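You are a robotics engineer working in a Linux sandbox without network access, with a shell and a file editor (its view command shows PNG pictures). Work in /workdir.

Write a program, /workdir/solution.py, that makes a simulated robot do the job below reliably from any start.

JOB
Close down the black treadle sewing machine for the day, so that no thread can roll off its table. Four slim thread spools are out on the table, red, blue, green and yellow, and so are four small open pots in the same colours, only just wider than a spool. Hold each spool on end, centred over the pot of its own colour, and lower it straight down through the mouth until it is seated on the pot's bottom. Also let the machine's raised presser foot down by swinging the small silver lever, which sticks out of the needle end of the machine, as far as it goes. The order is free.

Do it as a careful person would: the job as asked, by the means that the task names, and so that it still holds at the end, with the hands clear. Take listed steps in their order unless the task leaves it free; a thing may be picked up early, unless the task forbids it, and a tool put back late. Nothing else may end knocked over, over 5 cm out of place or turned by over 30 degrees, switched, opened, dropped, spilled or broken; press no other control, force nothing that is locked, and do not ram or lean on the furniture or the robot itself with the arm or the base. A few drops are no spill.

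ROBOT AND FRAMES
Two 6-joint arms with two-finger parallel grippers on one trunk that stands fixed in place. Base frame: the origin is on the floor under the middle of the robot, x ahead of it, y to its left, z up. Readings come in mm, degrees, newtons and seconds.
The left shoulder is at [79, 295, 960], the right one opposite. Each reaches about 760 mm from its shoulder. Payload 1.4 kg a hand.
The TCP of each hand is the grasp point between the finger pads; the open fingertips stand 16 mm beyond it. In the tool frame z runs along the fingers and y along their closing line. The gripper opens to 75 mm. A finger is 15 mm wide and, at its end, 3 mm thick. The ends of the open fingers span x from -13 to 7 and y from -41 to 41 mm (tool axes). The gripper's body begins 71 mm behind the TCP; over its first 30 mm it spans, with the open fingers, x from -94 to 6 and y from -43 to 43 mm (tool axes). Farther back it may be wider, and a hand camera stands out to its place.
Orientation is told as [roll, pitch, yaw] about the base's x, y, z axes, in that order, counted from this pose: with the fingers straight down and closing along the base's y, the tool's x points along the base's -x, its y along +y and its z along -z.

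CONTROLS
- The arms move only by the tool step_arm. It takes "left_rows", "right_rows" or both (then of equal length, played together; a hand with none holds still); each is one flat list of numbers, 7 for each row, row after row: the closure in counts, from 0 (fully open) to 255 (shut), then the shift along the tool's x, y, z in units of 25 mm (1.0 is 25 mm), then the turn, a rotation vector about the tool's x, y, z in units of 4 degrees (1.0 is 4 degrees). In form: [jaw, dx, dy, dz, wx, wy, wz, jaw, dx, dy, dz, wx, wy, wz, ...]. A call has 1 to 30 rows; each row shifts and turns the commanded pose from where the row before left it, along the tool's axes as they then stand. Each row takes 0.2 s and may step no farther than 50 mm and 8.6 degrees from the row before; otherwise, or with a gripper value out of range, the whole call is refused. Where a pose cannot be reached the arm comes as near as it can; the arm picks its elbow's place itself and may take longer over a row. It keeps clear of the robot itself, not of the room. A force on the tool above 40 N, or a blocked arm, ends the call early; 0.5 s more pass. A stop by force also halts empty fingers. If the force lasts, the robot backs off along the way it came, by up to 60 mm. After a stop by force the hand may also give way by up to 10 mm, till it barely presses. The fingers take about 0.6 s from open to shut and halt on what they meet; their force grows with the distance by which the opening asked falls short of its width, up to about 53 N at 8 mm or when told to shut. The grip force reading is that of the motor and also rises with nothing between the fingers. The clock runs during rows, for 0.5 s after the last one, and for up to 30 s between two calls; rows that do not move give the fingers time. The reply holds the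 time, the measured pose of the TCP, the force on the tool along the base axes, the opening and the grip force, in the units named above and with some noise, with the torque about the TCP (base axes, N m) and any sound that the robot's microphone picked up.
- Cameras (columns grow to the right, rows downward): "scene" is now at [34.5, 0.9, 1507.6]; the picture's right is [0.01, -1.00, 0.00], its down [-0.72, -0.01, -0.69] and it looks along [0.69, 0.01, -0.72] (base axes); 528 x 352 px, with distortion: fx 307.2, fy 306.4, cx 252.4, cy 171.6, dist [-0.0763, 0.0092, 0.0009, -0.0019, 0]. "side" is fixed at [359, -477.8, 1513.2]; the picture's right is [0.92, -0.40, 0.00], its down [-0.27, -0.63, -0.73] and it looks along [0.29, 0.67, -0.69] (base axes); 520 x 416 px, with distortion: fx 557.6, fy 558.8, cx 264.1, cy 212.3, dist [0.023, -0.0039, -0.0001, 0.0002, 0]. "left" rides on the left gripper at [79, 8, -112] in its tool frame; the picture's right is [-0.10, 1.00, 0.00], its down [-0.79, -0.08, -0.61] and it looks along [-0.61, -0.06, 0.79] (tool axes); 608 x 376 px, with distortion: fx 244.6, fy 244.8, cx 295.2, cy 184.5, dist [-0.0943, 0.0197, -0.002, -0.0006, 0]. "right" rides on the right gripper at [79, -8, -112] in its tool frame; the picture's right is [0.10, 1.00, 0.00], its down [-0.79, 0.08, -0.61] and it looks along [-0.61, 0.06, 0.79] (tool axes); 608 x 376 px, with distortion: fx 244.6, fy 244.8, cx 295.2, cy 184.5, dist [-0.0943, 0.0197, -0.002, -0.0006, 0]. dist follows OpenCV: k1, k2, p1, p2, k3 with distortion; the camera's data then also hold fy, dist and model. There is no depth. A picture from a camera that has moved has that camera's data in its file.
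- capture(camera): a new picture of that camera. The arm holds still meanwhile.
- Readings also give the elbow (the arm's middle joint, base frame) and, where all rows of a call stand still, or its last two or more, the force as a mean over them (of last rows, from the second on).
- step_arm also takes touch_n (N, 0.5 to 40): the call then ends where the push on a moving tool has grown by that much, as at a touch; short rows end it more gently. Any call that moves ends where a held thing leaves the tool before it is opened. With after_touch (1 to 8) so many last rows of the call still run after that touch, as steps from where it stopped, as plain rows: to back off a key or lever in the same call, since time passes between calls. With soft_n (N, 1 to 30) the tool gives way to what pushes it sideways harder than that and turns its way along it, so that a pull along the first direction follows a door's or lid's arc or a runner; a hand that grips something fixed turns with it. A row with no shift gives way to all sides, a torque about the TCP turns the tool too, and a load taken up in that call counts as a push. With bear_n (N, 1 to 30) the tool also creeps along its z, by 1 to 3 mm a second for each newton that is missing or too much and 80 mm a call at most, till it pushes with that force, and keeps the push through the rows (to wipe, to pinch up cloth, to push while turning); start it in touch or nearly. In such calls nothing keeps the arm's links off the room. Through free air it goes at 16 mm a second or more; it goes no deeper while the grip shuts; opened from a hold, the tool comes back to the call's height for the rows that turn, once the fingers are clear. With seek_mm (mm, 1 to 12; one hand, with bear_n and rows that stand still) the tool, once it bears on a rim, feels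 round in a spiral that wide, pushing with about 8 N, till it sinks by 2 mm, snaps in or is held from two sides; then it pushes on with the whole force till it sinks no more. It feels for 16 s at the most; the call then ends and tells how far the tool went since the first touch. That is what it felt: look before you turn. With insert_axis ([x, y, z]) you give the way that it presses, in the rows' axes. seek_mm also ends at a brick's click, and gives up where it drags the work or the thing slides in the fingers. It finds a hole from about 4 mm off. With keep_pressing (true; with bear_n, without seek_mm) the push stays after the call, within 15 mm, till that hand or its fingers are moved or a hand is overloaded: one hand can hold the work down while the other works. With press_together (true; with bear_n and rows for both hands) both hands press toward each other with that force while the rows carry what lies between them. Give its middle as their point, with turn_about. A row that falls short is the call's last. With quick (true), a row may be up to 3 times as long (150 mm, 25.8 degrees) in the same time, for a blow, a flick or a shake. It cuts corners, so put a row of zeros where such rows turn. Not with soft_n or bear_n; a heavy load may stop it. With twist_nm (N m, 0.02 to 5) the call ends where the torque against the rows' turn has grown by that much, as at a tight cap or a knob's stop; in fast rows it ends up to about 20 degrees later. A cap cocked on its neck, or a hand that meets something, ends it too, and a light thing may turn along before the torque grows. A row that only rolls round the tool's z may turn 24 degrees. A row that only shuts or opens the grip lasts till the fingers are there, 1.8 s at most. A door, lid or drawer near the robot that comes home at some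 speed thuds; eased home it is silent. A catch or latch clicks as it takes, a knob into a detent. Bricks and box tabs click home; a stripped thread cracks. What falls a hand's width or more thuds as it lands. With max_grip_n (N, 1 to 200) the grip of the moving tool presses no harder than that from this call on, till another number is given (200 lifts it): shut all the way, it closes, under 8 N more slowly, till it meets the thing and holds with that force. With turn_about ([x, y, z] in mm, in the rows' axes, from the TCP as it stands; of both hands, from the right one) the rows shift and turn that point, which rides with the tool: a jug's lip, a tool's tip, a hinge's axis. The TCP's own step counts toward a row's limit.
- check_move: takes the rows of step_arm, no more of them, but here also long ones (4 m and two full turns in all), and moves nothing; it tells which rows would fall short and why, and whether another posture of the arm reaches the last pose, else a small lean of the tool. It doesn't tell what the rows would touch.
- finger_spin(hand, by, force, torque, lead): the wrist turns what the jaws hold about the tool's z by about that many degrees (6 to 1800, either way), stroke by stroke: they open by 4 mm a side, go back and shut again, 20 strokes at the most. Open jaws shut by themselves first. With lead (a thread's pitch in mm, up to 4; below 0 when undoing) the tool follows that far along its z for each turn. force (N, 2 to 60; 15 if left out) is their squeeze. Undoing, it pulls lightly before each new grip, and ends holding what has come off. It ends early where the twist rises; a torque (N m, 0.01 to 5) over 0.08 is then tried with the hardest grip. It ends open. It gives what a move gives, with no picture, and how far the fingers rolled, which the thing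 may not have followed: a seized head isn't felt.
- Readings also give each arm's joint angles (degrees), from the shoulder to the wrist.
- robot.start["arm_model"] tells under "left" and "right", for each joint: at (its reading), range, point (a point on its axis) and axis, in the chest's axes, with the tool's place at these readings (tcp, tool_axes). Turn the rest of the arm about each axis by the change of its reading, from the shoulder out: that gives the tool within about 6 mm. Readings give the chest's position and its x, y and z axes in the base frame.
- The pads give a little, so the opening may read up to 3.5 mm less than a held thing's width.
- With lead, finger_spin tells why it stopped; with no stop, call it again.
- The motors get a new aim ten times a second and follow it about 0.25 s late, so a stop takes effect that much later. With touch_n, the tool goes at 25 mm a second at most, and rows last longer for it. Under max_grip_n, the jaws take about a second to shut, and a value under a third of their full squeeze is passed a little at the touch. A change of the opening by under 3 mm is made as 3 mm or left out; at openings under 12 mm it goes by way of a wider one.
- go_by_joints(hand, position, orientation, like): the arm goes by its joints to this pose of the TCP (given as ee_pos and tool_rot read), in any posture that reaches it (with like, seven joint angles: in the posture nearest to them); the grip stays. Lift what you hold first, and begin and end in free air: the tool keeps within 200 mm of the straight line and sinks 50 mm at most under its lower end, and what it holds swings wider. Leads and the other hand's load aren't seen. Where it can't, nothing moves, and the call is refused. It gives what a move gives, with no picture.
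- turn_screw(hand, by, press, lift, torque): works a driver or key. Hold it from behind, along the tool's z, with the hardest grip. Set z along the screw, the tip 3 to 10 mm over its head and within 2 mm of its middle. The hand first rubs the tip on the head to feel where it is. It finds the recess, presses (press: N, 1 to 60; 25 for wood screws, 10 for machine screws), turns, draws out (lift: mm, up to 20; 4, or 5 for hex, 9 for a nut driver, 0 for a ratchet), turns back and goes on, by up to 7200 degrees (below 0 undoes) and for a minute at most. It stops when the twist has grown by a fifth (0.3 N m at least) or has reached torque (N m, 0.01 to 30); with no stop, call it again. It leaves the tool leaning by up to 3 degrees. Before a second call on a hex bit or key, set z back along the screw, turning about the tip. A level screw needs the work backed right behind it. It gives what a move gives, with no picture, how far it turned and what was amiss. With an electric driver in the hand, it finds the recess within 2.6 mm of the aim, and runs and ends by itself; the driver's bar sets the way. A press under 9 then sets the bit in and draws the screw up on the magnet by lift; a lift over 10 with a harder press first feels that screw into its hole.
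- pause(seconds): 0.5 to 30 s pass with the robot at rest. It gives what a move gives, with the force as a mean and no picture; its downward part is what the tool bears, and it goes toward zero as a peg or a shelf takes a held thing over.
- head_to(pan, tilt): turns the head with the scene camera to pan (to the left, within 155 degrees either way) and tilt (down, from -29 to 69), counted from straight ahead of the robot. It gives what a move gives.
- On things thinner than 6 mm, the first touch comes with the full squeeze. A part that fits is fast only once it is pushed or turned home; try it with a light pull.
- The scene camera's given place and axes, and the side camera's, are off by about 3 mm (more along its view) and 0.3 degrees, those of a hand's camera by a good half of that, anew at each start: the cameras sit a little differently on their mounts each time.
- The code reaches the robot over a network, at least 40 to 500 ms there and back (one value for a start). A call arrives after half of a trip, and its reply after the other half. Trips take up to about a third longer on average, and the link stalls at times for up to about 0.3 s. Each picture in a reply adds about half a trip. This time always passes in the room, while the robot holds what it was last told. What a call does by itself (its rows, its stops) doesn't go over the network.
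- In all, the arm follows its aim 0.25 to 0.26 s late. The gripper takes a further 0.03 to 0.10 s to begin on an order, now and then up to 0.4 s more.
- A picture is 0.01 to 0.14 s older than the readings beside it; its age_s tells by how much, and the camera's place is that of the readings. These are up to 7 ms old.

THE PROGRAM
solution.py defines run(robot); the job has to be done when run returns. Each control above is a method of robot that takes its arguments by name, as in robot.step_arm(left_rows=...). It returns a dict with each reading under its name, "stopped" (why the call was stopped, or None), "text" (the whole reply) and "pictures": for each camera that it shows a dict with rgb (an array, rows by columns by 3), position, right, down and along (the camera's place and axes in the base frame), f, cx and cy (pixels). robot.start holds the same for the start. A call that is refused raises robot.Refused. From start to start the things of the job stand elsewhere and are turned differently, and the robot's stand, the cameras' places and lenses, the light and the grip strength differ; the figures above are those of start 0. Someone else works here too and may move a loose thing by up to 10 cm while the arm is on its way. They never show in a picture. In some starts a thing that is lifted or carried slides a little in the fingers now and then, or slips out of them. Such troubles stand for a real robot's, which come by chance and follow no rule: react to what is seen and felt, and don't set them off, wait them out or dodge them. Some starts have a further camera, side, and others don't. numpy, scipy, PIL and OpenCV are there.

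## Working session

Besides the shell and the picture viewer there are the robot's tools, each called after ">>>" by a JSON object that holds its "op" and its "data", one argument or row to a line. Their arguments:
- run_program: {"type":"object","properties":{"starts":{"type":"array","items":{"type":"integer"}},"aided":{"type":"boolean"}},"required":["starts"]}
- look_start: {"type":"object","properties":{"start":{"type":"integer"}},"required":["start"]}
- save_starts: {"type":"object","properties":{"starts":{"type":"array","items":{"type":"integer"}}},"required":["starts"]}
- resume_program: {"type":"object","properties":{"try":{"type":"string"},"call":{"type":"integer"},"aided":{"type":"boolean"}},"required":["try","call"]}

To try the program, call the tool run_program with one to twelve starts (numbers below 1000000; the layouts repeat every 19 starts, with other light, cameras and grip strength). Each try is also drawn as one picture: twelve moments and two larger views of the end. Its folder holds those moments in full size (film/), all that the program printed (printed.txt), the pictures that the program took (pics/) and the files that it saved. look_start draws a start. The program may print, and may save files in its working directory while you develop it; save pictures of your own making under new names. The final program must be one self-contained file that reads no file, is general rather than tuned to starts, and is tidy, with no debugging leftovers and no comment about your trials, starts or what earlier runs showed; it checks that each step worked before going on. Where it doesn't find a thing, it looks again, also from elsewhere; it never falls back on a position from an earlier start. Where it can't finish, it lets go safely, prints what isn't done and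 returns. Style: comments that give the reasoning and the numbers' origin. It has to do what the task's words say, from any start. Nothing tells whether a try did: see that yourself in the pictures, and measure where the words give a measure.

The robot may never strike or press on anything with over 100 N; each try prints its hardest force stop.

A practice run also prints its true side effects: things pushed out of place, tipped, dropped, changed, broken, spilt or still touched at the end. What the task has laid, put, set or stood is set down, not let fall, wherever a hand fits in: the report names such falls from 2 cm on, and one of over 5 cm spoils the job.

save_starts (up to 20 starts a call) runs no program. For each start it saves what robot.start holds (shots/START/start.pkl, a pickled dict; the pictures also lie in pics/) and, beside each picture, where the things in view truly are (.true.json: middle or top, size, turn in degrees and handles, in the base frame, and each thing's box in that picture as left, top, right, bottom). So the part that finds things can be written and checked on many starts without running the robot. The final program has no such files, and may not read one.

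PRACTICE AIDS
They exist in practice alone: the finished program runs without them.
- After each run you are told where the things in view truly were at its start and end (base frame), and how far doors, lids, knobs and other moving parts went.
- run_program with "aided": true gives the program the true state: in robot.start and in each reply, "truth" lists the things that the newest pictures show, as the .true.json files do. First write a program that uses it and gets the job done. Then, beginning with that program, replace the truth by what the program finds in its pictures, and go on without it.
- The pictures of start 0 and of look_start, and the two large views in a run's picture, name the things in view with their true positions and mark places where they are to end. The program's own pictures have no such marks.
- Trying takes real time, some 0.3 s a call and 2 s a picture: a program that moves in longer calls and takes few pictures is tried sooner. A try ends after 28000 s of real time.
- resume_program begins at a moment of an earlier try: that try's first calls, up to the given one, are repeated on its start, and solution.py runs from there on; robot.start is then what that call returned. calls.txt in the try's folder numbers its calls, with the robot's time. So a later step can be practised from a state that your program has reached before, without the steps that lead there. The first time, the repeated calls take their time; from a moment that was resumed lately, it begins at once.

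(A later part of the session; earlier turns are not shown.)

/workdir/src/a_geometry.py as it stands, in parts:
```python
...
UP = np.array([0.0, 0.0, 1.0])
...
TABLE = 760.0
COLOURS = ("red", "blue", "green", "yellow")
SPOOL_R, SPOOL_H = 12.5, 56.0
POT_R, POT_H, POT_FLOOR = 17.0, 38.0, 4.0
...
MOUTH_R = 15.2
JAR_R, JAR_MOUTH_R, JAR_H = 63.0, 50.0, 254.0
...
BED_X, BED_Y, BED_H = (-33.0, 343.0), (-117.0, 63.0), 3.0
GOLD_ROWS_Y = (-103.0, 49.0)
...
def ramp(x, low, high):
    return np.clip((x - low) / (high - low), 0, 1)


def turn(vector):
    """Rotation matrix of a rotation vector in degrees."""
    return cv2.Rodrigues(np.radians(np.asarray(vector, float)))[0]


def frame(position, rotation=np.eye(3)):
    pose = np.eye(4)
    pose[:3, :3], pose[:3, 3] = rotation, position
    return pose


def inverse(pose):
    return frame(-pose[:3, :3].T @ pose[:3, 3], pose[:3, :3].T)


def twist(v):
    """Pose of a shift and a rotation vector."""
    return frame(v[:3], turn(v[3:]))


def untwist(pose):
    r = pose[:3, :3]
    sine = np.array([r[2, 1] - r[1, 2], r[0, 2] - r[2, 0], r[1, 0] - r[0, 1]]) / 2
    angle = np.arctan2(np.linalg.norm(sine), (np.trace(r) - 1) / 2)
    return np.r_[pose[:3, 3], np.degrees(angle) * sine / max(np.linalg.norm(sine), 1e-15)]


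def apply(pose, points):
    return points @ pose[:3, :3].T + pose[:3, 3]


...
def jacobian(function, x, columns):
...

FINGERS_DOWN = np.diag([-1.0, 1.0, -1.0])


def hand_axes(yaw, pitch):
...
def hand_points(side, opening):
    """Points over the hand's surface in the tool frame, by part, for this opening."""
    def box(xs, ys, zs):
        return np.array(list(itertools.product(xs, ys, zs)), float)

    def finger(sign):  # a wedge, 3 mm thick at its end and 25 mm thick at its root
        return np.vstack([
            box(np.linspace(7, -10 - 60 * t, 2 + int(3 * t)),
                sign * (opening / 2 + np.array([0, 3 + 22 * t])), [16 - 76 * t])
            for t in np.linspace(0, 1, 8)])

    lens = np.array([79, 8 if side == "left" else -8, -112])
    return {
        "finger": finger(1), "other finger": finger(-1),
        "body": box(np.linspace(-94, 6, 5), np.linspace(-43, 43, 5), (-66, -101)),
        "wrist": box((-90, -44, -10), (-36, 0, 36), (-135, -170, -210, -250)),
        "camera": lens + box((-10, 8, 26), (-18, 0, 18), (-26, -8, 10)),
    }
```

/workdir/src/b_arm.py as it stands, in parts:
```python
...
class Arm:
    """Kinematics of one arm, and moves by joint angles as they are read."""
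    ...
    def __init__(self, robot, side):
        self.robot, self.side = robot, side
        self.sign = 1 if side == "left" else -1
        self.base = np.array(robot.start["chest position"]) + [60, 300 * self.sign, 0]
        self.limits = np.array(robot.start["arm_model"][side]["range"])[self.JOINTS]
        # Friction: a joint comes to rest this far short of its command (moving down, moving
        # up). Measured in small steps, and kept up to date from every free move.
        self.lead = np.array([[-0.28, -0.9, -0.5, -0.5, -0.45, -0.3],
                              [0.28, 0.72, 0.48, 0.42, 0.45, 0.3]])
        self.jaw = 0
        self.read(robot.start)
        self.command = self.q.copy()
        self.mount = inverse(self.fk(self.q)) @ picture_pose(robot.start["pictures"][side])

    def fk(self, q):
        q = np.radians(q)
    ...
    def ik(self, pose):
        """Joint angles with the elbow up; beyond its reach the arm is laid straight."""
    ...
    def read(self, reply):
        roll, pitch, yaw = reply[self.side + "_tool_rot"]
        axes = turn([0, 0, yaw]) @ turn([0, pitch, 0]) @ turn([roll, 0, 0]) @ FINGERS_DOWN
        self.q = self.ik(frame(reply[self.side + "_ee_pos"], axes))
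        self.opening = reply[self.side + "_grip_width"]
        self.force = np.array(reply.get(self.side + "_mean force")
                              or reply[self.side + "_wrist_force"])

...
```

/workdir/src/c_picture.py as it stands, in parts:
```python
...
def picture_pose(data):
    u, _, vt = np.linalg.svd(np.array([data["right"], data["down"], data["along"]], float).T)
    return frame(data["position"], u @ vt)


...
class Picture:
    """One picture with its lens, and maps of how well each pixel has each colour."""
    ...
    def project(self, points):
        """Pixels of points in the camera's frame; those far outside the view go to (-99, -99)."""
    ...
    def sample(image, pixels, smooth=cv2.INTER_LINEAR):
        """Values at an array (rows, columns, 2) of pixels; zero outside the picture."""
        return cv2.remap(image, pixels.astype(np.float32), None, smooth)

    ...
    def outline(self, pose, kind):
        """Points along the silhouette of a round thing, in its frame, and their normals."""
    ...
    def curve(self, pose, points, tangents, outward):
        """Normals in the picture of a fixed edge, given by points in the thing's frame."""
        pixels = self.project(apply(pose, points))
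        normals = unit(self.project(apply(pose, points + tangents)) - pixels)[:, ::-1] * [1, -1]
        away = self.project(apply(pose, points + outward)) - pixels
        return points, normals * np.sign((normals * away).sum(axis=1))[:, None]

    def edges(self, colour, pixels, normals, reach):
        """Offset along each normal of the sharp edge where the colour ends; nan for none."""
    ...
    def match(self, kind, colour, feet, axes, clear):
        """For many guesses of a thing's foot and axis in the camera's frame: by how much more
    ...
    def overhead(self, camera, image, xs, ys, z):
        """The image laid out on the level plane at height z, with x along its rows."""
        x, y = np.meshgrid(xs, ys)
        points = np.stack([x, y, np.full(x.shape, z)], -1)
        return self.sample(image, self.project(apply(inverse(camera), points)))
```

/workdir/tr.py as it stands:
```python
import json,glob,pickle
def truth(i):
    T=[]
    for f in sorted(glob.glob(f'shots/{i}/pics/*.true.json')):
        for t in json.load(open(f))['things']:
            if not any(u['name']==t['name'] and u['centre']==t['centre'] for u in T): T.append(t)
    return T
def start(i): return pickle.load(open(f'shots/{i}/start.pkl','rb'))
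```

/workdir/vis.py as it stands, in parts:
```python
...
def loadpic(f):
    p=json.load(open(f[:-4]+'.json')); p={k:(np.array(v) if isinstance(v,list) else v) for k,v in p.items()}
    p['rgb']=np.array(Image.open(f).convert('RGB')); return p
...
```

```bash
cd /workdir; python3 - <<'E'
s=open('src/b_arm.py').read()
s=s.replace('''        self.mount = inverse(self.fk(self.q)) @ picture_pose(robot.start["pictures"][side])
''','''        self.mount = inverse(self.fk(self.q)) @ picture_pose(robot.start["pictures"][side])
        self.mount[:3, 3] = LENS[side]
''')
open('src/b_arm.py','w').write(s)
s=open('src/a_geometry.py').read()
s=s.replace('''FINGERS_DOWN = np.diag([-1.0, 1.0, -1.0])
''','''FINGERS_DOWN = np.diag([-1.0, 1.0, -1.0])
LENS = {"left": np.array([79.0, 8, -112]), "right": np.array([79.0, -8, -112])}  # tool frame
''').replace('''    lens = np.array([79, 8 if side == "left" else -8, -112])
''','').replace('"camera": lens +','"camera": LENS[side] +')
open('src/a_geometry.py','w').write(s)
E
cat > src/d_world.py <<'E'


# ---------------------------------------------------------------------------- the estimate
class Thing:
    """A spool, a pot or the machine. Its pose is anchor, then six entries of the state;
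    the anchor is in the base frame, or in the camera's frame of the arm that holds it."""

    def __init__(self, kind, colour, first):
        self.kind, self.colour, self.state = kind, colour, np.arange(first, first + 6)
        self.anchor, self.holder = None, None
        self.name = "machine" if kind == "machine" else f"{colour} {kind}"


class World:
    """Kalman filter over the errors of the robot's readings and the poses of the things."""

    # Standard deviations, from comparing the joint readings with poses fitted to pictures.
    OFFSET = np.array([0.7, 0.7, 0.7, 1.5, 2.5, 3.0])     # each joint's steady error
    PLAY = np.array([0.1, 0.15, 0.15, 0.3, 0.35, 0.35])   # its backlash and flex,
    PLAY_TRAVEL = np.array([2, 8, 8, 8, 2, 2.0])          # renewed over this much travel
    MOUNT = np.array([2, 2, 2, 0.4, 0.4, 0.4])
    HEAD = np.array([2.5, 2.5, 4, 0.3, 0.3, 0.3])
    STANDING = np.array([1, 1, 0, 0, 0, 0.0])

    def __init__(self, robot, arms):
        self.robot, self.arms = robot, arms
        self.head = np.arange(6)
        self.errors = {"left": np.arange(6, 24).reshape(3, 6),    # offset, play, mount
                       "right": np.arange(24, 42).reshape(3, 6)}
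        self.spools = {c: Thing("spool", c, 42 + 6 * k) for k, c in enumerate(COLOURS)}
        self.pots = {c: Thing("pot", c, 66 + 6 * k) for k, c in enumerate(COLOURS)}
        self.machine = Thing("machine", "dark", 90)
        self.jar = None
        arm = np.r_[self.OFFSET, self.PLAY, self.MOUNT]
        self.x = np.zeros(96)
        self.P = np.diag(np.r_[self.HEAD, arm, arm, np.zeros(54)] ** 2)
        self.last_q = {side: arm.q for side, arm in arms.items()}
        self.random = np.random.default_rng(0)
        self.picture = None

    @property
    def things(self):
        return [t for t in (*self.spools.values(), *self.pots.values()) if t.anchor is not None]

    # ---- poses under a state
    def camera(self, name, x=None):
        x = self.x if x is None else x
        if name == "scene":
            return self.picture.pose @ twist(x[self.head])
        arm, (offset, play, mount) = self.arms[name], x[self.errors[name]]
        return arm.fk(arm.q + offset + play) @ arm.mount @ twist(mount)

    def tool(self, arm):
        """Where the TCP truly is: the fingers are taken to sit rigidly before the camera."""
        return self.camera(arm.side) @ inverse(arm.mount)

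    def joints_for(self, arm, pose):
        """The joint readings at which the TCP truly has this pose."""
        offset, play, mount = self.x[self.errors[arm.side]]
        return arm.ik(pose @ arm.mount @ inverse(arm.mount @ twist(mount))) - offset - play

    def tool_at(self, arm, q):
        offset, play, mount = self.x[self.errors[arm.side]]
        return arm.fk(q + offset + play) @ arm.mount @ twist(mount) @ inverse(arm.mount)

    def pose(self, thing, x=None):
        x = self.x if x is None else x
        pose = thing.anchor @ twist(x[thing.state])
        return self.camera(thing.holder, x) @ pose if thing.holder else pose

    # ---- changes of the state
    def place(self, thing, pose, spread, holder=None):
        """Start a thing's estimate afresh at this pose in the base frame."""
        thing.holder = holder
        thing.anchor = inverse(self.camera(holder)) @ pose if holder else pose
        self.x[thing.state] = 0
        self.P[thing.state, :] = self.P[:, thing.state] = 0
        self.loosen(thing, spread)

    def loosen(self, thing, spread):
        self.P[thing.state, thing.state] += np.asarray(spread, float) ** 2

    def attach(self, thing, side):
        """Let a thing ride with a hand, keeping what is known of its pose. Its y axis is
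        turned along the closing line, so that its ways of sliding are entries of the state."""
        self.follow_arms()
        pose = self.pose(thing)
        y = pose[:3, :3].T @ self.tool(self.arms[side])[:3, 1]
        spin = twist(np.r_[0, 0, 0, 0, 0, np.degrees(np.arctan2(-y[0], y[1]))])
        anchor = inverse(self.camera(side)) @ pose @ spin

        def in_hand(x):
            return untwist(inverse(self.camera(side, x) @ anchor) @ self.pose(thing, x) @ spin)

        change = np.eye(len(self.x))
        change[thing.state] = jacobian(in_hand, self.x, self.columns(side, [thing]))[1]
        self.P = change @ self.P @ change.T
        self.x[thing.state] = 0
        thing.anchor, thing.holder = anchor, side

    def follow_arms(self):
        for side, arm in self.arms.items():
            keep = np.exp(-abs(arm.q - self.last_q[side]) / self.PLAY_TRAVEL)
            play = self.errors[side][1]
            self.x[play] *= keep
            self.P[play, :] *= keep[:, None]
            self.P[:, play] *= keep
            self.P[play, play] += (1 - keep ** 2) * self.PLAY ** 2
            self.last_q[side] = arm.q

    def columns(self, name, things):
        """The entries of the state that bear on this camera's view of these things."""
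        sides = {name, *(t.holder for t in things)} & set(self.arms)
        parts = ([self.head] * (name == "scene") + [self.errors[s].ravel() for s in sides]
                 + [t.state for t in things])
        return [k for k in np.concatenate(parts) if self.P[k, k] > 0]

    # ---- looking
    def capture(self, name):
        self.name = name
        self.picture = Picture(self.robot.capture(camera=name)["pictures"][name])
        self.follow_arms()
        self.blocked = np.zeros((self.picture.height, self.picture.width), np.uint8)
        for side, arm in self.arms.items():
            view = inverse(self.camera(name)) @ self.tool(arm)
            for part, points in hand_points(side, arm.opening).items():
                if side != name or part in ("finger", "other finger", "body"):
                    self.blocked |= self.picture.cover(apply(view, points))

    def seen_from(self, thing, x=None):
        return inverse(self.camera(self.name, x)) @ self.pose(thing, x)

    def clear_views(self, x):
        """For each thing, the pixels where neither a hand nor another thing spoils its edge."""
        poses = {t: self.seen_from(t, x) for t in self.things}
        covers = {t: self.picture.cover(apply(p, SHAPES[t.kind])) for t, p in poses.items()}
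        far = {t: np.linalg.norm(apply(p, 25 * UP)) for t, p in poses.items()}
        views = {}
        for thing in (*self.spools.values(), *self.pots.values(), self.machine):
            hidden = self.blocked * (thing.holder != self.name)
            for other, cover in covers.items():
                if other is not thing and (far[other] < far.get(thing, np.inf)
                                           or other.colour == thing.colour):
                    hidden = hidden | cover
            hidden = cv2.dilate(hidden.astype(np.uint8), np.ones((5, 5), np.uint8))
            hidden[:4], hidden[-4:], hidden[:, :4], hidden[:, -4:] = 1, 1, 1, 1
            views[thing] = 1 - hidden.astype(np.float32)
        return views

    def contours(self, thing, pose, clear):
        """The edges to look for: (map, points in the thing's frame, normals in the picture)."""
        picture, found = self.picture, []
        if thing.kind == "machine":  # the front and the left edge of the black bed
            for ends, along, out in (
                    ([[BED_X[0] + 5, BED_Y[0], 1], [230, BED_Y[0], 1]], [1, 0, 0], [0, -1, 0]),
                    ([[BED_X[0], BED_Y[0] + 5, 1], [BED_X[0], -10, 1]], [0, 1, 0], [-1, 0, 0])):
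                found.append(("dark", *picture.curve(pose, np.linspace(*ends, 40), along, out)))
        else:
            found.append((thing.colour, *picture.outline(pose, thing.kind)))
        eye = inverse(pose)[:3, 3]
        if thing.kind == "spool":  # the pale tube breaks the coloured outline
            clear = clear * (1 - cv2.dilate(picture.cover(apply(pose, SHAPES["core"])),
                                            np.ones((3, 3), np.uint8)))
        if thing.kind == "pot" and self.name != "scene" and eye[2] - POT_H > 0.2 * np.hypot(*eye[:2]):
            angles = np.arctan2(eye[1], eye[0]) + np.linspace(-1, 1, 20)  # the mouth's near edge
            out = np.stack([np.cos(angles), np.sin(angles), 0 * angles], 1)
            found.append(("dark", *picture.curve(pose, MOUTH_R * out + POT_H * UP,
                                                 np.cross(UP, out), out)))
        for colour, points, normals in found:
            if len(points):
                pixels = picture.project(apply(pose, points))
                shown = picture.sample(clear, pixels[None])[0] > 0.5
                if shown.sum() >= 5:
                    yield colour, points[shown], normals[shown], pixels[shown]

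    def fit(self, things, x, reaches):
        """Iterated update by the things' edges, beginning at x. Returns the new state, its
        covariance, and for each thing in view the counts of edge points (fitting, sought)."""
        picture, views = self.picture, self.clear_views(x)
        for reach in reaches:
            H, gradient, counts = np.zeros(self.P.shape), np.zeros(len(x)), {}
            for thing in things:
                pose = self.seen_from(thing, x)
                parts = [(points, normals, pixels, picture.edges(colour, pixels, normals, reach))
                         for colour, points, normals, pixels
                         in self.contours(thing, pose, views[thing])]
                if not parts:
                    continue
                points, normals, pixels, offsets = (np.concatenate(p) for p in zip(*parts))
                counts[thing] = (int((abs(offsets) < 1.5).sum()), len(offsets))
                if np.isfinite(offsets).sum() < max(5, 0.25 * len(offsets)):
                    continue
                weights = np.nan_to_num(1 / (1 + (offsets / (0.35 * reach)) ** 2)) / 0.8 ** 2
                by_pose = jacobian(lambda v: (picture.project(apply(pose @ twist(v), points))
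                                              * normals).sum(axis=1), np.zeros(6), range(6))[1]
                by_state = jacobian(lambda y: untwist(inverse(pose) @ self.seen_from(thing, y)),
                                    x, self.columns(self.name, [thing]))[1]
                # Errors that a whole outline shares: a shift and a swelling by gloss and blur,
                # a width that depends on how its facets are turned, and a little of its size.
                eye = inverse(pose)[:3, 3]
                radial = (by_pose[:, :2] * points[:, :2]).sum(axis=1)
                shared = np.column_stack([0.25 * normals, np.full(len(points), 0.3),
                                          0.015 * radial * (thing.kind != "machine"),
                                          0.003 * by_pose[:, :3] @ eye])
                weighted = shared * weights[:, None]
                W = np.diag(weights) - weighted @ np.linalg.solve(
                    shared.T @ weighted + np.eye(shared.shape[1]), weighted.T)
                H += by_state.T @ (by_pose.T @ W @ by_pose) @ by_state
                gradient += by_state.T @ (by_pose.T @ W @ np.nan_to_num(offsets))
            P = np.linalg.solve(np.eye(len(x)) + self.P @ H, self.P)
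            x = self.x + P @ (H @ (x - self.x) + gradient)
        return x, (P + P.T) / 2, counts

    def aim(self, things):
        """The state whose hand camera lays the things best over their colours: a random search
        within the camera's uncertainty, for where that is too wide for the search for edges."""
        camera = self.camera(self.name)
        _, J = jacobian(lambda x: untwist(inverse(camera) @ self.camera(self.name, x)),
                        self.x, self.columns(self.name, []))
        spread = J @ self.P @ J.T
        root, best = np.linalg.cholesky(spread), np.zeros(6)
        if np.trace(spread[3:, 3:]) < 1.5 ** 2:
            return self.x
        whole = np.ones((self.picture.height, self.picture.width), np.float32)
        for width, count in ((1.3, 3000), (0.4, 600), (0.15, 400)):
            guesses = best + width * self.random.standard_normal((count, 6))
            guesses[0] = best
            moves = np.array([inverse(twist(root @ g)) for g in guesses])
            total = -0.02 * (guesses ** 2).sum(axis=1)
            for thing in things:
                poses = moves @ self.seen_from(thing)
                total += self.picture.match(thing.kind, thing.colour, poses[:, :3, 3],
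                                            poses[:, :3, 2], whole)[0]
            best = guesses[total.argmax()]
        return self.x + self.P @ J.T @ np.linalg.solve(spread, root @ best)

    def best_of(self, thing, poses, clear, x=None):
        """Scores of guesses at a thing's pose in the base frame."""
        poses = inverse(self.camera(self.name, x)) @ poses
        score, shown = self.picture.match(thing.kind, thing.colour, poses[:, :3, 3],
                                          poses[:, :3, 2], clear)
        return score * (shown > 0.3)

    @staticmethod
    def grid(centre, half, step):
        """Upright poses on a square grid round a point."""
        ticks = np.arange(-half, half + step / 2, step)
        poses = np.tile(frame(centre), (len(ticks) ** 2, 1, 1))
        poses[:, :2, 3] += list(itertools.product(ticks, ticks))
        return poses

    def recheck(self, thing, x, clear, count):
        """Is the thing plainly somewhere else than the fit has it? Then start it afresh there."""
        pose = self.pose(thing, x)
        if thing.holder:  # it may slide along itself, or swing about the grip near its top
            grip = frame((SPOOL_H - 10) * UP)
            guesses = np.array([pose @ grip @ twist([ahead, 0, up, 0, swing, 0]) @ inverse(grip)
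                                for ahead in (-6, -3, 0, 3, 6) for up in range(-16, 9, 2)
                                for swing in range(-24, 25, 4)])
            spread = [1.5, 1, 2, 1.5, 3, 0]
        else:
            lost = count[0] < 0.4 * count[1]
            guesses = self.grid(pose[:3, 3], *((120, 3) if lost else (15, 1.5)))
            spread = 4 * self.STANDING
        scores = self.best_of(thing, np.r_[[pose], guesses], clear, x)
        if scores.max() < max(0.5, scores[0] + 0.15):
            return False
        best = guesses[scores.argmax() - 1]
        if thing.holder:
            best = self.camera(thing.holder) @ inverse(self.camera(thing.holder, x)) @ best
        self.place(thing, best, spread, thing.holder)
        x[thing.state] = 0
        return True

    def look(self, name):
        """Take a picture and correct the estimate. Returns the things that were seen and those
        that were in clear view but not there."""
        self.capture(name)
        for thing in self.things:  # a held spool may creep; the rest only sway on their facets
            self.loosen(thing, [0.1, 0.05, 0.4, 0.1, 0.4, 0] if thing.holder
                        else 0.05 * self.STANDING)
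        standing = [t for t in self.things if not t.holder]
        x = self.x if name == "scene" else self.aim(standing)
        things = self.things + [self.machine] * (self.machine.anchor is not None)
        x, P, counts = self.fit(things, x, (9, 6, 4, 2.5, 2))
        views = self.clear_views(x)
        self.moved = [t for t in self.things if t in counts and counts[t][1] >= 15
                      and self.recheck(t, x, views[t], counts[t])]
        if self.moved:
            x, P, counts = self.fit(things, x, (7, 5, 3.5, 2.5, 2))
        seen = {t for t, (good, sought) in counts.items() if good >= max(8, 0.45 * sought)}
        missing = {t for t, (good, sought) in counts.items() if sought >= 25 and good < 0.3 * sought}
        if missing:  # stray edges near a thing that is not there must not bend the estimate
            x, P, _ = self.fit([t for t in things if t not in missing], x, (4, 2.5, 2))
        self.x, self.P, self.counts = x, P, counts
        return seen, missing
E
cat > src/e_survey.py <<'E'


# ---------------------------------------------------------------------------- the survey
def find_machine(world):
    """Pose of the machine in the head's picture, or None: a black bed edged with two rows of
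    gold diamonds, with pale table before it and at its needle end."""
    picture, step = world.picture, 4.0
    xs, ys = np.arange(100, 1500, step), np.arange(-900, 900, step)
    light = -picture.maps["dark"] + np.percentile(picture.maps["dark"], 10)
    gold = picture.maps["yellow"]
    black, pale = ramp(-light, 0.6, 1.1) * (1 - gold), ramp(light, -0.8, -0.4)
    layers = [picture.overhead(world.camera("scene"), layer.astype(np.float32), xs, ys,
                               TABLE + BED_H) for layer in (black, pale, gold)]
    half = 400
    x, y = np.meshgrid(*[np.arange(-half, half + 1, step)] * 2)
    best = (0.0, None)
    for yaw in range(-180, 1, 3):  # its front faces the robot
        axes = turn([0, 0, yaw])
        u, w = x * axes[0, 0] + y * axes[1, 0], x * axes[0, 1] + y * axes[1, 1]

        def patch(us, ws):
            inside = ((u > us[0]) & (u < us[1]) & (w > ws[0]) & (w < ws[1])).astype(np.float32)
            return inside / inside.sum()

        rows = sum(patch((-15, 335), (row - 4, row + 4)) for row in GOLD_ROWS_Y)
        beside = sum(patch((-15, 335), (row - 18, row - 10)) for row in GOLD_ROWS_Y)
        inner = patch((BED_X[0], 0), (-95, 0)) + patch((0, 330), (-95, -60))
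        outer = (patch((BED_X[0] - 25, BED_X[0] - 3), (BED_Y[0], -20))
                 + patch((BED_X[0], 240), (BED_Y[0] - 22, BED_Y[0] - 3)))
        score = sum(cv2.matchTemplate(layer, model, cv2.TM_CCORR) for layer, model
                    in zip(layers, ((inner - outer) / 4, (outer - inner) / 4, (rows - beside) / 2)))
        row, column = np.unravel_index(score.argmax(), score.shape)
        if score.max() > best[0]:
            best = (score.max(), frame([xs[column] + half, ys[row] + half, TABLE], axes))
    world.machine_score = best[0]
    return best[1] if best[0] > 0.75 else None


def find_jar(world):
    """Foot of the tall clear jar, or None. It shows by its mouth, a thin bright ring."""
    picture, step = world.picture, 2.0
    xs, ys = np.arange(200, 1200, step), np.arange(-750, 750, step)
    light = picture.overhead(world.camera("scene"), -picture.maps["dark"], xs, ys, TABLE + JAR_H)
    light = cv2.GaussianBlur(light, (0, 0), 0.8)
    votes = np.zeros(light.shape, np.float32)
    angles = np.linspace(0, 2 * np.pi, 32, endpoint=False)
    for angle in angles:
        def at(radius):
            move = np.float32([[1, 0, -radius * np.cos(angle) / step],
                               [0, 1, -radius * np.sin(angle) / step]])
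            return cv2.warpAffine(light, move, light.shape[::-1])
        votes += ramp(at(JAR_MOUTH_R) - np.maximum(at(JAR_MOUTH_R - 8), at(JAR_MOUTH_R + 8)),
                      0, 0.1) / len(angles)
    row, column = np.unravel_index(votes.argmax(), votes.shape)
    world.jar_score = votes.max()
    return np.array([xs[column], ys[row], TABLE]) if votes.max() > 0.45 else None


def find_standing(world, thing):
    """The likeliest places of a spool or pot that stands on the table, as (score, pose)."""
    picture, camera = world.picture, world.camera("scene")
    poses = world.grid([620, 0, TABLE], 420, 3)
    middles = picture.project(apply(inverse(camera), poses[:, :3, 3] + 20 * UP))
    coloured = picture.sample(picture.maps[thing.colour], middles.reshape(281, -1, 2)).ravel()
    poses = poses[(coloured > 0.3) & on_table(world, poses[:, :3, 3])]
    if not len(poses):
        return []
    scores = world.best_of(thing, poses, 1 - world.blocked.astype(np.float32))
    # From above, a spool shows its pale tube and a pot its dark inside.
    height = SPOOL_H if thing.kind == "spool" else POT_H
    top, body = (picture.sample(picture.maps["dark"], picture.project(
        apply(inverse(camera), poses[None, :, :3, 3] + h * UP)))[0] for h in (height, 8))
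    paler = ramp(body - top, -0.2, 0.3)
    scores = scores * (0.4 + 0.6 * (paler if thing.kind == "spool" else 1 - paler))
    found = []
    while len(found) < 4 and scores.max() > 0.3:
        found.append((scores.max(), poses[scores.argmax()]))
        scores = scores * (np.linalg.norm(poses[:, :3, 3] - found[-1][1][:3, 3], axis=1) > 15)
    return found


def on_table(world, points, margin=0):
    """Which points lie over the machine's table (measured from the machine)."""
    local = apply(inverse(world.pose(world.machine)), points)
    return ((local[..., 0] > -520 + margin) & (local[..., 0] < 440 - margin)
            & (local[..., 1] > TABLE_FRONT + margin) & (local[..., 1] < 100 - margin))
E
sed -i 's/^GOLD_ROWS_Y = .*/&\nTABLE_FRONT = -300.0/' src/a_geometry.py
cat > t3.py <<'E'
exec(''.join(open(f'src/{n}.py').read() for n in ('a_geometry','b_arm','c_picture','d_world','e_survey')))
import tr,time,vis,glob
np.set_printoptions(precision=1,suppress=True)
def test(i,pic=None):
    s=tr.start(i)
    class Rb:
        start=s
        def capture(self,camera): return {'pictures':{'scene':pic or s['pictures']['scene']}}
    rb=Rb(); arms={k:Arm(rb,k) for k in('left','right')}; w=World(rb,arms); w.capture('scene'); T=tr.truth(i)
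    if pic: w.blocked*=0
    t0=time.time(); m=find_machine(w); j=find_jar(w); lv=[t for t in T if 'lever' in t['name']][0]
    if m is None: print(i,'no machine',w.machine_score); return
    M=frame(np.r_[lv['pivot'][:2],760],turn([0,0,np.degrees(np.arctan2(lv['axis'][1],lv['axis'][0]))]))
    w.place(w.machine,m,[5,5,0,0,0,2]); o=[]
    for th in (*w.spools.values(),*w.pots.values()):
        f=find_standing(w,th); C=np.array([t['centre'] for t in T if th.kind in t['name'] and t['name']!='thread cop'])
        o.append('/'.join('%.2f(%d)'%(sc,np.linalg.norm(C[:,:2]-p[:2,3],axis=1).min()) for sc,p in f[:2]) or '-')
    print(i,'M %.2f'%w.machine_score,untwist(inverse(M)@m)[[0,1,5]],'jar %.2f'%w.jar_score,None if j is None else apply(inverse(M),j)[:2],*o,'%.1fs'%(time.time()-t0))
for i in (0,4): test(i,vis.loadpic(sorted(glob.glob(f'runs/004_start{i}/pics/*scene.png'))[1]))
for i in range(19): test(i)
E
python3 t3.py
```

```text
0 M 1.30 [1.4 4.2 0. ] jar 0.89 [ 312.5 -213.5] 0.50(9)/0.36(166) 0.50(60) 0.52(69)/0.39(11) 0.51(12)/0.32(101) 0.65(9)/0.36(196) 0.34(9) 0.43(16)/0.39(10) 0.83(13) 1.2s
4 M 1.20 [ 3.5 -2.1  0. ] jar 0.91 [ 310.4 -224.2] 0.53(60)/0.39(6) 0.51(85)/0.33(12) 0.64(64)/0.50(6) 0.67(93)/0.40(4) 0.43(9)/0.38(7) 0.38(254)/0.35(7) 0.54(8)/0.43(7) 0.66(2) 1.1s
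0 M 0.97 [-1.4  1.4  3. ] jar 0.93 [ 312.5 -213.5] 0.48(9)/0.36(164) 0.48(60) 0.37(11)/0.30(66) - 0.70(9)/0.41(274) 0.33(6) - - 1.1s
1 M 1.22 [ 4.9 -4.9  0. ] jar 0.52 [ 317.5 -221.3] 0.54(67)/0.42(6) 0.49(54) 0.59(60)/0.45(7) 0.48(7)/0.37(8) 0.50(333)/0.48(1) 0.34(6) 0.40(10)/0.39(5) - 1.1s
2 M 1.00 [-12.7  -9.9   0. ] jar 0.97 [ 294.2 -231.9] 0.57(78)/0.40(177) 0.50(104)/0.48(10) 0.63(14)/0.48(75) 0.41(11)/0.30(319) 0.44(7)/0.33(211) 0.49(7)/0.40(21) 0.76(12)/0.30(25) - 1.0s
3 M 1.04 [2.1 3.5 0. ] jar 0.54 [ 320.3 -218.5] 0.50(7)/0.45(52) 0.53(83) 0.40(106)/0.33(14) 0.34(294)/0.33(263) 0.56(11)/0.38(341) 0.33(3) 0.40(11) 0.68(3)/0.43(16) 1.1s
4 M 1.07 [ 3.5 -2.1  0. ] jar 0.82 [ 311.8 -222.7] 0.57(61)/0.37(174) 0.48(84)/0.33(12) 0.60(62)/0.55(9) 0.54(92)/0.40(7) 0.38(4)/0.36(292) 0.33(7) 0.54(2)/0.31(56) 0.65(4)/0.40(17) 1.1s
5 M 0.98 [-1.4 -4.2  0. ] jar 0.87 [ 312.5 -224.9] 0.50(1)/0.49(191) 0.42(59) 0.55(72)/0.36(6) - 0.55(3)/0.35(294) 0.31(9) 0.39(6) - 1.0s
6 M 0.89 [ 7.1 -1.4  0. ] jar 0.66 [ 325.3 -217.8] 0.50(10)/0.50(77) 0.49(59) 0.38(16)/0.33(5) 0.32(243) 0.61(6)/0.40(161) 0.38(3) - - 1.0s
7 M 1.18 [-1.4  1.4  0. ] jar 0.71 [ 305.5 -217.8] 0.56(66)/0.44(206) 0.40(48) 0.48(41)/0.30(13) 0.68(11)/0.43(13) 0.48(12)/0.38(9) - 0.36(11) 0.40(14)/0.34(92) 1.0s
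8 M 1.07 [ 7.1 -1.4  0. ] jar 0.50 [ 316.8 -226.3] 0.58(7)/0.45(66) 0.41(65) 0.48(56) 0.46(5)/0.41(10) 0.61(7)/0.36(189) - 0.35(2) - 1.1s
9 M 0.89 [4.2 1.4 0. ] jar 0.58 [ 325.3 -220.6] 0.59(83)/0.45(178) 0.50(52)/0.40(255) 0.57(47)/0.49(10) 0.33(354) 0.50(9)/0.34(205) 0.36(3) 0.48(3) - 1.1s
10 M 1.04 [8. 4. 0.] jar 0.48 [ 152. -484.] 0.55(7)/0.37(359) 0.54(68)/0.36(12) 0.47(11)/0.46(84) 0.30(9) 0.83(8)/0.32(8) 0.36(5) 0.50(8) 0.33(99) 1.1s
11 M 1.04 [2.1 3.5 0. ] jar 0.75 [ 316.1 -219.9] 0.49(5)/0.46(66) 0.42(80) 0.44(57) 0.37(266) 0.59(10)/0.38(196) - - 0.55(10)/0.45(5) 1.2s
12 M 0.75 [-404. -248.   90.] jar 0.47 [  44. -504.] 0.53(7)/0.45(303) 0.30(283) 0.39(430)/0.36(336) 0.38(361) 0.82(5)/0.58(251) 0.31(160)/0.31(181) 0.36(264)/0.32(277) 0.34(323) 1.1s
13 M 1.29 [-3.5 -2.1  0. ] jar 0.89 [ 307.6 -222.7] 0.52(5)/0.42(181) 0.46(92) 0.57(72)/0.38(6) 0.53(8)/0.41(43) 0.54(5)/0.31(207) 0.33(10) 0.42(8) 0.86(5)/0.34(17) 1.1s
14 M 1.04 [ 1.4 -1.4  3. ] jar 0.65 [ 321.  -216.4] 0.52(200)/0.48(53) 0.47(71) 0.48(58) 0.43(12) 0.57(10)/0.45(253) 0.30(6) 0.34(6) - 1.1s
15 M 1.20 [  6.4 -10.6   0. ] jar 0.78 [ 309.  -231.2] 0.56(75)/0.43(3) 0.46(84) 0.35(9)/0.35(82) 0.31(318) 0.49(323)/0.43(340) 0.35(13) 0.50(14)/0.32(10) - 1.1s
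16 M 1.26 [-1.4  7.1  0. ] jar 0.66 [ 316.8 -217.8] 0.50(11)/0.43(101) 0.46(92) 0.54(94)/0.35(14) - 0.55(13)/0.33(175) - 0.39(10) - 1.1s
17 M 0.98 [-4.2 -1.4  0. ] jar 0.79 [ 309.7 -219.2] 0.53(5)/0.45(69) 0.43(89) 0.54(55)/0.37(8) 0.31(288) 0.55(6)/0.36(161) 0.32(11) 0.39(10) - 1.1s
18 M 0.89 [7.8 3.5 0. ] jar 0.71 [ 320.3 -218.5] 0.55(11)/0.51(54) 0.43(98) 0.37(48) 0.31(241)/0.30(286) 0.51(4)/0.37(192) 0.36(5) 0.40(3) - 1.1s
```

```bash
cd /workdir; ls; ls src runs
```

```text
an1.py
an2.pkl
an2.py
an3.py
an4.pkl
an4.py
an5.py
e1.py
e2.py
e3.py
exp_lib.py
kin.py
mont.py
pics
runs
shots
solution.py
src
start0
t1.py
t2.py
t3.py
tr.py
v
vis.py
runs:
002_start0
003_start0
004_start0
004_start4
005_start0

src:
a_geometry.py
b_arm.py
c_picture.py
d_world.py
e_survey.py
```

```bash
cd /workdir/src; cat a_geometry.py b_arm.py
```

```text
"""Put four thread spools into their pots and let the sewing machine's presser foot down.

The arms' readings are some millimetres and degrees off, and a spool has only about 2.5 mm of
play in its pot. So one Kalman filter holds the places of the things together with the errors
of the arms and cameras, and every picture corrects it by the outlines of the things in view.
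The arms move in short legs with a look after each. Units are mm, degrees and newtons.
"""
import itertools

import cv2
import numpy as np

UP = np.array([0.0, 0.0, 1.0])

# ---------------------------------------------------------------------------- the things
# Sizes measured on the things themselves. Round things are given as rings (radius, height).
TABLE = 760.0
COLOURS = ("red", "blue", "green", "yellow")
SPOOL_R, SPOOL_H = 12.5, 56.0
POT_R, POT_H, POT_FLOOR = 17.0, 38.0, 4.0
RINGS = {
    "spool": np.array([[9.4, 3.0], [12.2, 6.2], [12.2, 50.2], [9.4, 53.5]]),  # the thread
    "core": np.array([[6.5, 53.0], [6.5, 56.0]]),                             # its pale tube
    "pot": np.array([[15.5, 0.6], [16.45, 38.3]]),
}
MOUTH_R = 15.2
JAR_R, JAR_MOUTH_R, JAR_H = 63.0, 50.0, 254.0

# The machine's frame lies on the table under the lever's pivot: x runs along the machine to
# the hand wheel, y to its back. Boxes are (lowest corner, highest corner).
BED_X, BED_Y, BED_H = (-33.0, 343.0), (-117.0, 63.0), 3.0
GOLD_ROWS_Y = (-103.0, 49.0)
TABLE_FRONT = -300.0
MACHINE_BOXES = np.array([
    [[-33, -117, 0], [343, 63, 12]],     # bed, with the bobbin on its slide
    [[8, -52, 0], [55, 8, 230]],         # head and needle
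    [[16, -78, 112], [50, -52, 200]],    # tension knob and take-up arm
    [[55, -55, 130], [400, 10, 235]],    # arm and hand wheel
    [[235, -75, 0], [345, 30, 200]],     # pillar and stitch dial
    [[-15, -76, 60], [4, 5, 135]],       # the lever's sweep
], float)


class Trouble(Exception):
    """A step did not work; the text says what was seen or felt."""


# ---------------------------------------------------------------------------- poses
def unit(v):
    return v / (np.linalg.norm(v, axis=-1, keepdims=True) + 1e-12)


def ramp(x, low, high):
    return np.clip((x - low) / (high - low), 0, 1)


def turn(vector):
    """Rotation matrix of a rotation vector in degrees."""
    return cv2.Rodrigues(np.radians(np.asarray(vector, float)))[0]


def frame(position, rotation=np.eye(3)):
    pose = np.eye(4)
    pose[:3, :3], pose[:3, 3] = rotation, position
    return pose


def inverse(pose):
    return frame(-pose[:3, :3].T @ pose[:3, 3], pose[:3, :3].T)


def twist(v):
    """Pose of a shift and a rotation vector."""
    return frame(v[:3], turn(v[3:]))


def untwist(pose):
    r = pose[:3, :3]
    sine = np.array([r[2, 1] - r[1, 2], r[0, 2] - r[2, 0], r[1, 0] - r[0, 1]]) / 2
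    angle = np.arctan2(np.linalg.norm(sine), (np.trace(r) - 1) / 2)
    return np.r_[pose[:3, 3], np.degrees(angle) * sine / max(np.linalg.norm(sine), 1e-15)]


def apply(pose, points):
    return points @ pose[:3, :3].T + pose[:3, 3]


def shifted(pose, by):
    return frame(pose[:3, 3] + by, pose[:3, :3])


def turn_onto(a, b):
    """The least rotation that takes direction a to direction b."""
    axis = np.cross(a, b)
    return turn(unit(axis) * np.degrees(np.arctan2(np.linalg.norm(axis), a @ b)))


def jacobian(function, x, columns):
    base = function(x)
    result = np.zeros((len(base), len(x)))
    for k in columns:
        nudged = x.copy()
        nudged[k] += 1e-3
        result[:, k] = (function(nudged) - base) / 1e-3
    return base, result


FINGERS_DOWN = np.diag([-1.0, 1.0, -1.0])
LENS = {"left": np.array([79.0, 8, -112]), "right": np.array([79.0, -8, -112])}  # tool frame


def hand_axes(yaw, pitch):
    """Tool axes with the closing line level and the fingers raised by pitch towards yaw."""
    return turn([0, 0, yaw]) @ turn([0, -pitch, 0]) @ FINGERS_DOWN


def hand_points(side, opening):
    """Points over the hand's surface in the tool frame, by part, for this opening."""
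    def box(xs, ys, zs):
        return np.array(list(itertools.product(xs, ys, zs)), float)

    def finger(sign):  # a wedge, 3 mm thick at its end and 25 mm thick at its root
        return np.vstack([
            box(np.linspace(7, -10 - 60 * t, 2 + int(3 * t)),
                sign * (opening / 2 + np.array([0, 3 + 22 * t])), [16 - 76 * t])
            for t in np.linspace(0, 1, 8)])

    return {
        "finger": finger(1), "other finger": finger(-1),
        "body": box(np.linspace(-94, 6, 5), np.linspace(-43, 43, 5), (-66, -101)),
        "wrist": box((-90, -44, -10), (-36, 0, 36), (-135, -170, -210, -250)),
        "camera": LENS[side] + box((-10, 8, 26), (-18, 0, 18), (-26, -8, 10)),
    }


# ---------------------------------------------------------------------------- the arms
class Arm:
    """Kinematics of one arm, and moves by joint angles as they are read."""

    # Link sizes from robot.start["arm_model"].
    SHOULDER, UPPER, FORE, FORE_RISE, WRIST, HAND, HAND_OFFSET = 20, 264, 245, 60, 74, 166.4, 44
    JOINTS = [0, 1, 3, 4, 5, 6]  # the readings hold a seventh joint that is not there

    def __init__(self, robot, side):
        self.robot, self.side = robot, side
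        self.sign = 1 if side == "left" else -1
        self.base = np.array(robot.start["chest position"]) + [60, 300 * self.sign, 0]
        self.limits = np.array(robot.start["arm_model"][side]["range"])[self.JOINTS]
        # Friction: a joint comes to rest this far short of its command (moving down, moving
        # up). Measured in small steps, and kept up to date from every free move.
        self.lead = np.array([[-0.28, -0.9, -0.5, -0.5, -0.45, -0.3],
                              [0.28, 0.72, 0.48, 0.42, 0.45, 0.3]])
        self.jaw = 0
        self.read(robot.start)
        self.command = self.q.copy()
        self.mount = inverse(self.fk(self.q)) @ picture_pose(robot.start["pictures"][side])
        self.mount[:3, 3] = LENS[side]

    def fk(self, q):
        q = np.radians(q)
        out = np.array([np.cos(q[0]), -self.sign * np.sin(q[0]), 0])
        left = np.array([-out[1], out[0], 0])

        def dipped(angle):
            return np.cos(angle) * out - np.sin(angle) * UP

        dip = q[1] + q[2] - np.pi / 2
        along, across = dipped(dip + q[3]), dipped(dip + q[3] - np.pi / 2)
        wrist = (self.base + self.SHOULDER * out + self.UPPER * dipped(q[1] - np.pi / 2)
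                 + self.FORE * dipped(dip) + self.FORE_RISE * dipped(dip - np.pi / 2)
                 + self.WRIST * along)
        z = np.sin(q[4]) * along - self.sign * np.cos(q[4]) * left
        level = np.sin(q[4]) * left + self.sign * np.cos(q[4]) * along
        y = np.cos(q[5]) * level - self.sign * np.sin(q[5]) * across
        x = -np.cos(q[5]) * across - self.sign * np.sin(q[5]) * level
        return frame(wrist + self.HAND * z + self.HAND_OFFSET * x, np.array([x, y, z]).T)

    def ik(self, pose):
        """Joint angles with the elbow up; beyond its reach the arm is laid straight."""
        x, y, z = pose[:3, :3].T
        wrist = pose[:3, 3] - self.HAND * z - self.HAND_OFFSET * x - self.base
        azimuth = np.arctan2(wrist[1], wrist[0])
        out = np.array([np.cos(azimuth), np.sin(azimuth), 0])
        left = np.array([-out[1], out[0], 0])
        along = unit(z - (z @ left) * left)
        across = (along @ out) * UP - along[2] * out
        level = left * (z @ along) - along * (z @ left)
        reach = wrist - self.WRIST * along - self.SHOULDER * out
        span, fore = np.linalg.norm(reach), np.hypot(self.FORE, self.FORE_RISE)
        bend = np.arccos(np.clip((span ** 2 - self.UPPER ** 2 - fore ** 2)
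                                 / (2 * self.UPPER * fore), -1, 1))
        shoulder = (np.arctan2(reach @ out, reach[2])
                    - np.arctan2(fore * np.sin(bend), self.UPPER + fore * np.cos(bend)))
        elbow = bend + np.arctan2(self.FORE_RISE, self.FORE)
        return np.degrees([
            -self.sign * azimuth, shoulder, elbow,
            np.arctan2(-along[2], along @ out) - shoulder - elbow + np.pi / 2,
            np.pi / 2 + self.sign * np.arcsin(z @ left),
            self.sign * np.arctan2(-y @ across, y @ level)])

    def slack(self, q):
        """Degrees left to the nearest joint stop, or to an elbow too straight to steer."""
        return min((q - self.limits[:, 0]).min(), (self.limits[:, 1] - q).min(), q[2] - 22)

    def read(self, reply):
        roll, pitch, yaw = reply[self.side + "_tool_rot"]
        axes = turn([0, 0, yaw]) @ turn([0, pitch, 0]) @ turn([roll, 0, 0]) @ FINGERS_DOWN
        self.q = self.ik(frame(reply[self.side + "_ee_pos"], axes))
        self.opening = reply[self.side + "_grip_width"]
        self.force = np.array(reply.get(self.side + "_mean force")
                              or reply[self.side + "_wrist_force"])

    def send(self, commands, **options):
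        """Play these joint commands, one a row. Returns why the call was stopped, or None."""
        for first in range(0, len(commands), 30):
            rows, last = [], self.fk(self.command)
            for q in commands[first:first + 30]:
                pose = self.fk(q)
                step = untwist(inverse(last) @ pose) / [25, 25, 25, 4, 4, 4]
                rows += [self.jaw] + step.tolist()
                last = pose
            reply = self.robot.step_arm(**{self.side + "_rows": rows}, **options)
            self.read(reply)
            if reply["stopped"]:
                self.command = self.q.copy()
                return reply["stopped"]
            self.command = q
        return None

    def follow(self, path, free=True, **options):
        """Go through these joint angles, with each command ahead by the joint's friction."""
        commands, command, last = [], self.command, self.q
        way, start = np.zeros(6), self.q
        for q in path:
            moves = abs(q - last) > 0.04  # less than that is lost in the joint's stick and slip
            way = np.where(moves, np.sign(q - last), way)
            command = np.where(moves, q + np.where(way > 0, self.lead[1], self.lead[0]), command)
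            last = np.where(moves, q, last)
            commands.append(command)
        stopped = self.send(commands + [command], **options)
        if free and not stopped:
            for j in np.flatnonzero(way * (self.q - start) > 0.15):
                side = int(way[j] > 0)
                self.lead[side, j] += 0.4 * (self.command[j] - self.q[j] - self.lead[side, j])
        return stopped

    def grip(self, opening, force=None):
        """Set the opening in mm; with a force, shut on what is there (about a second)."""
        self.jaw = int(round(255 * (1 - opening / 75)))
        options = {"max_grip_n": force} if force else {}
        return self.send([self.command] * (7 if force else 3), **options)
```

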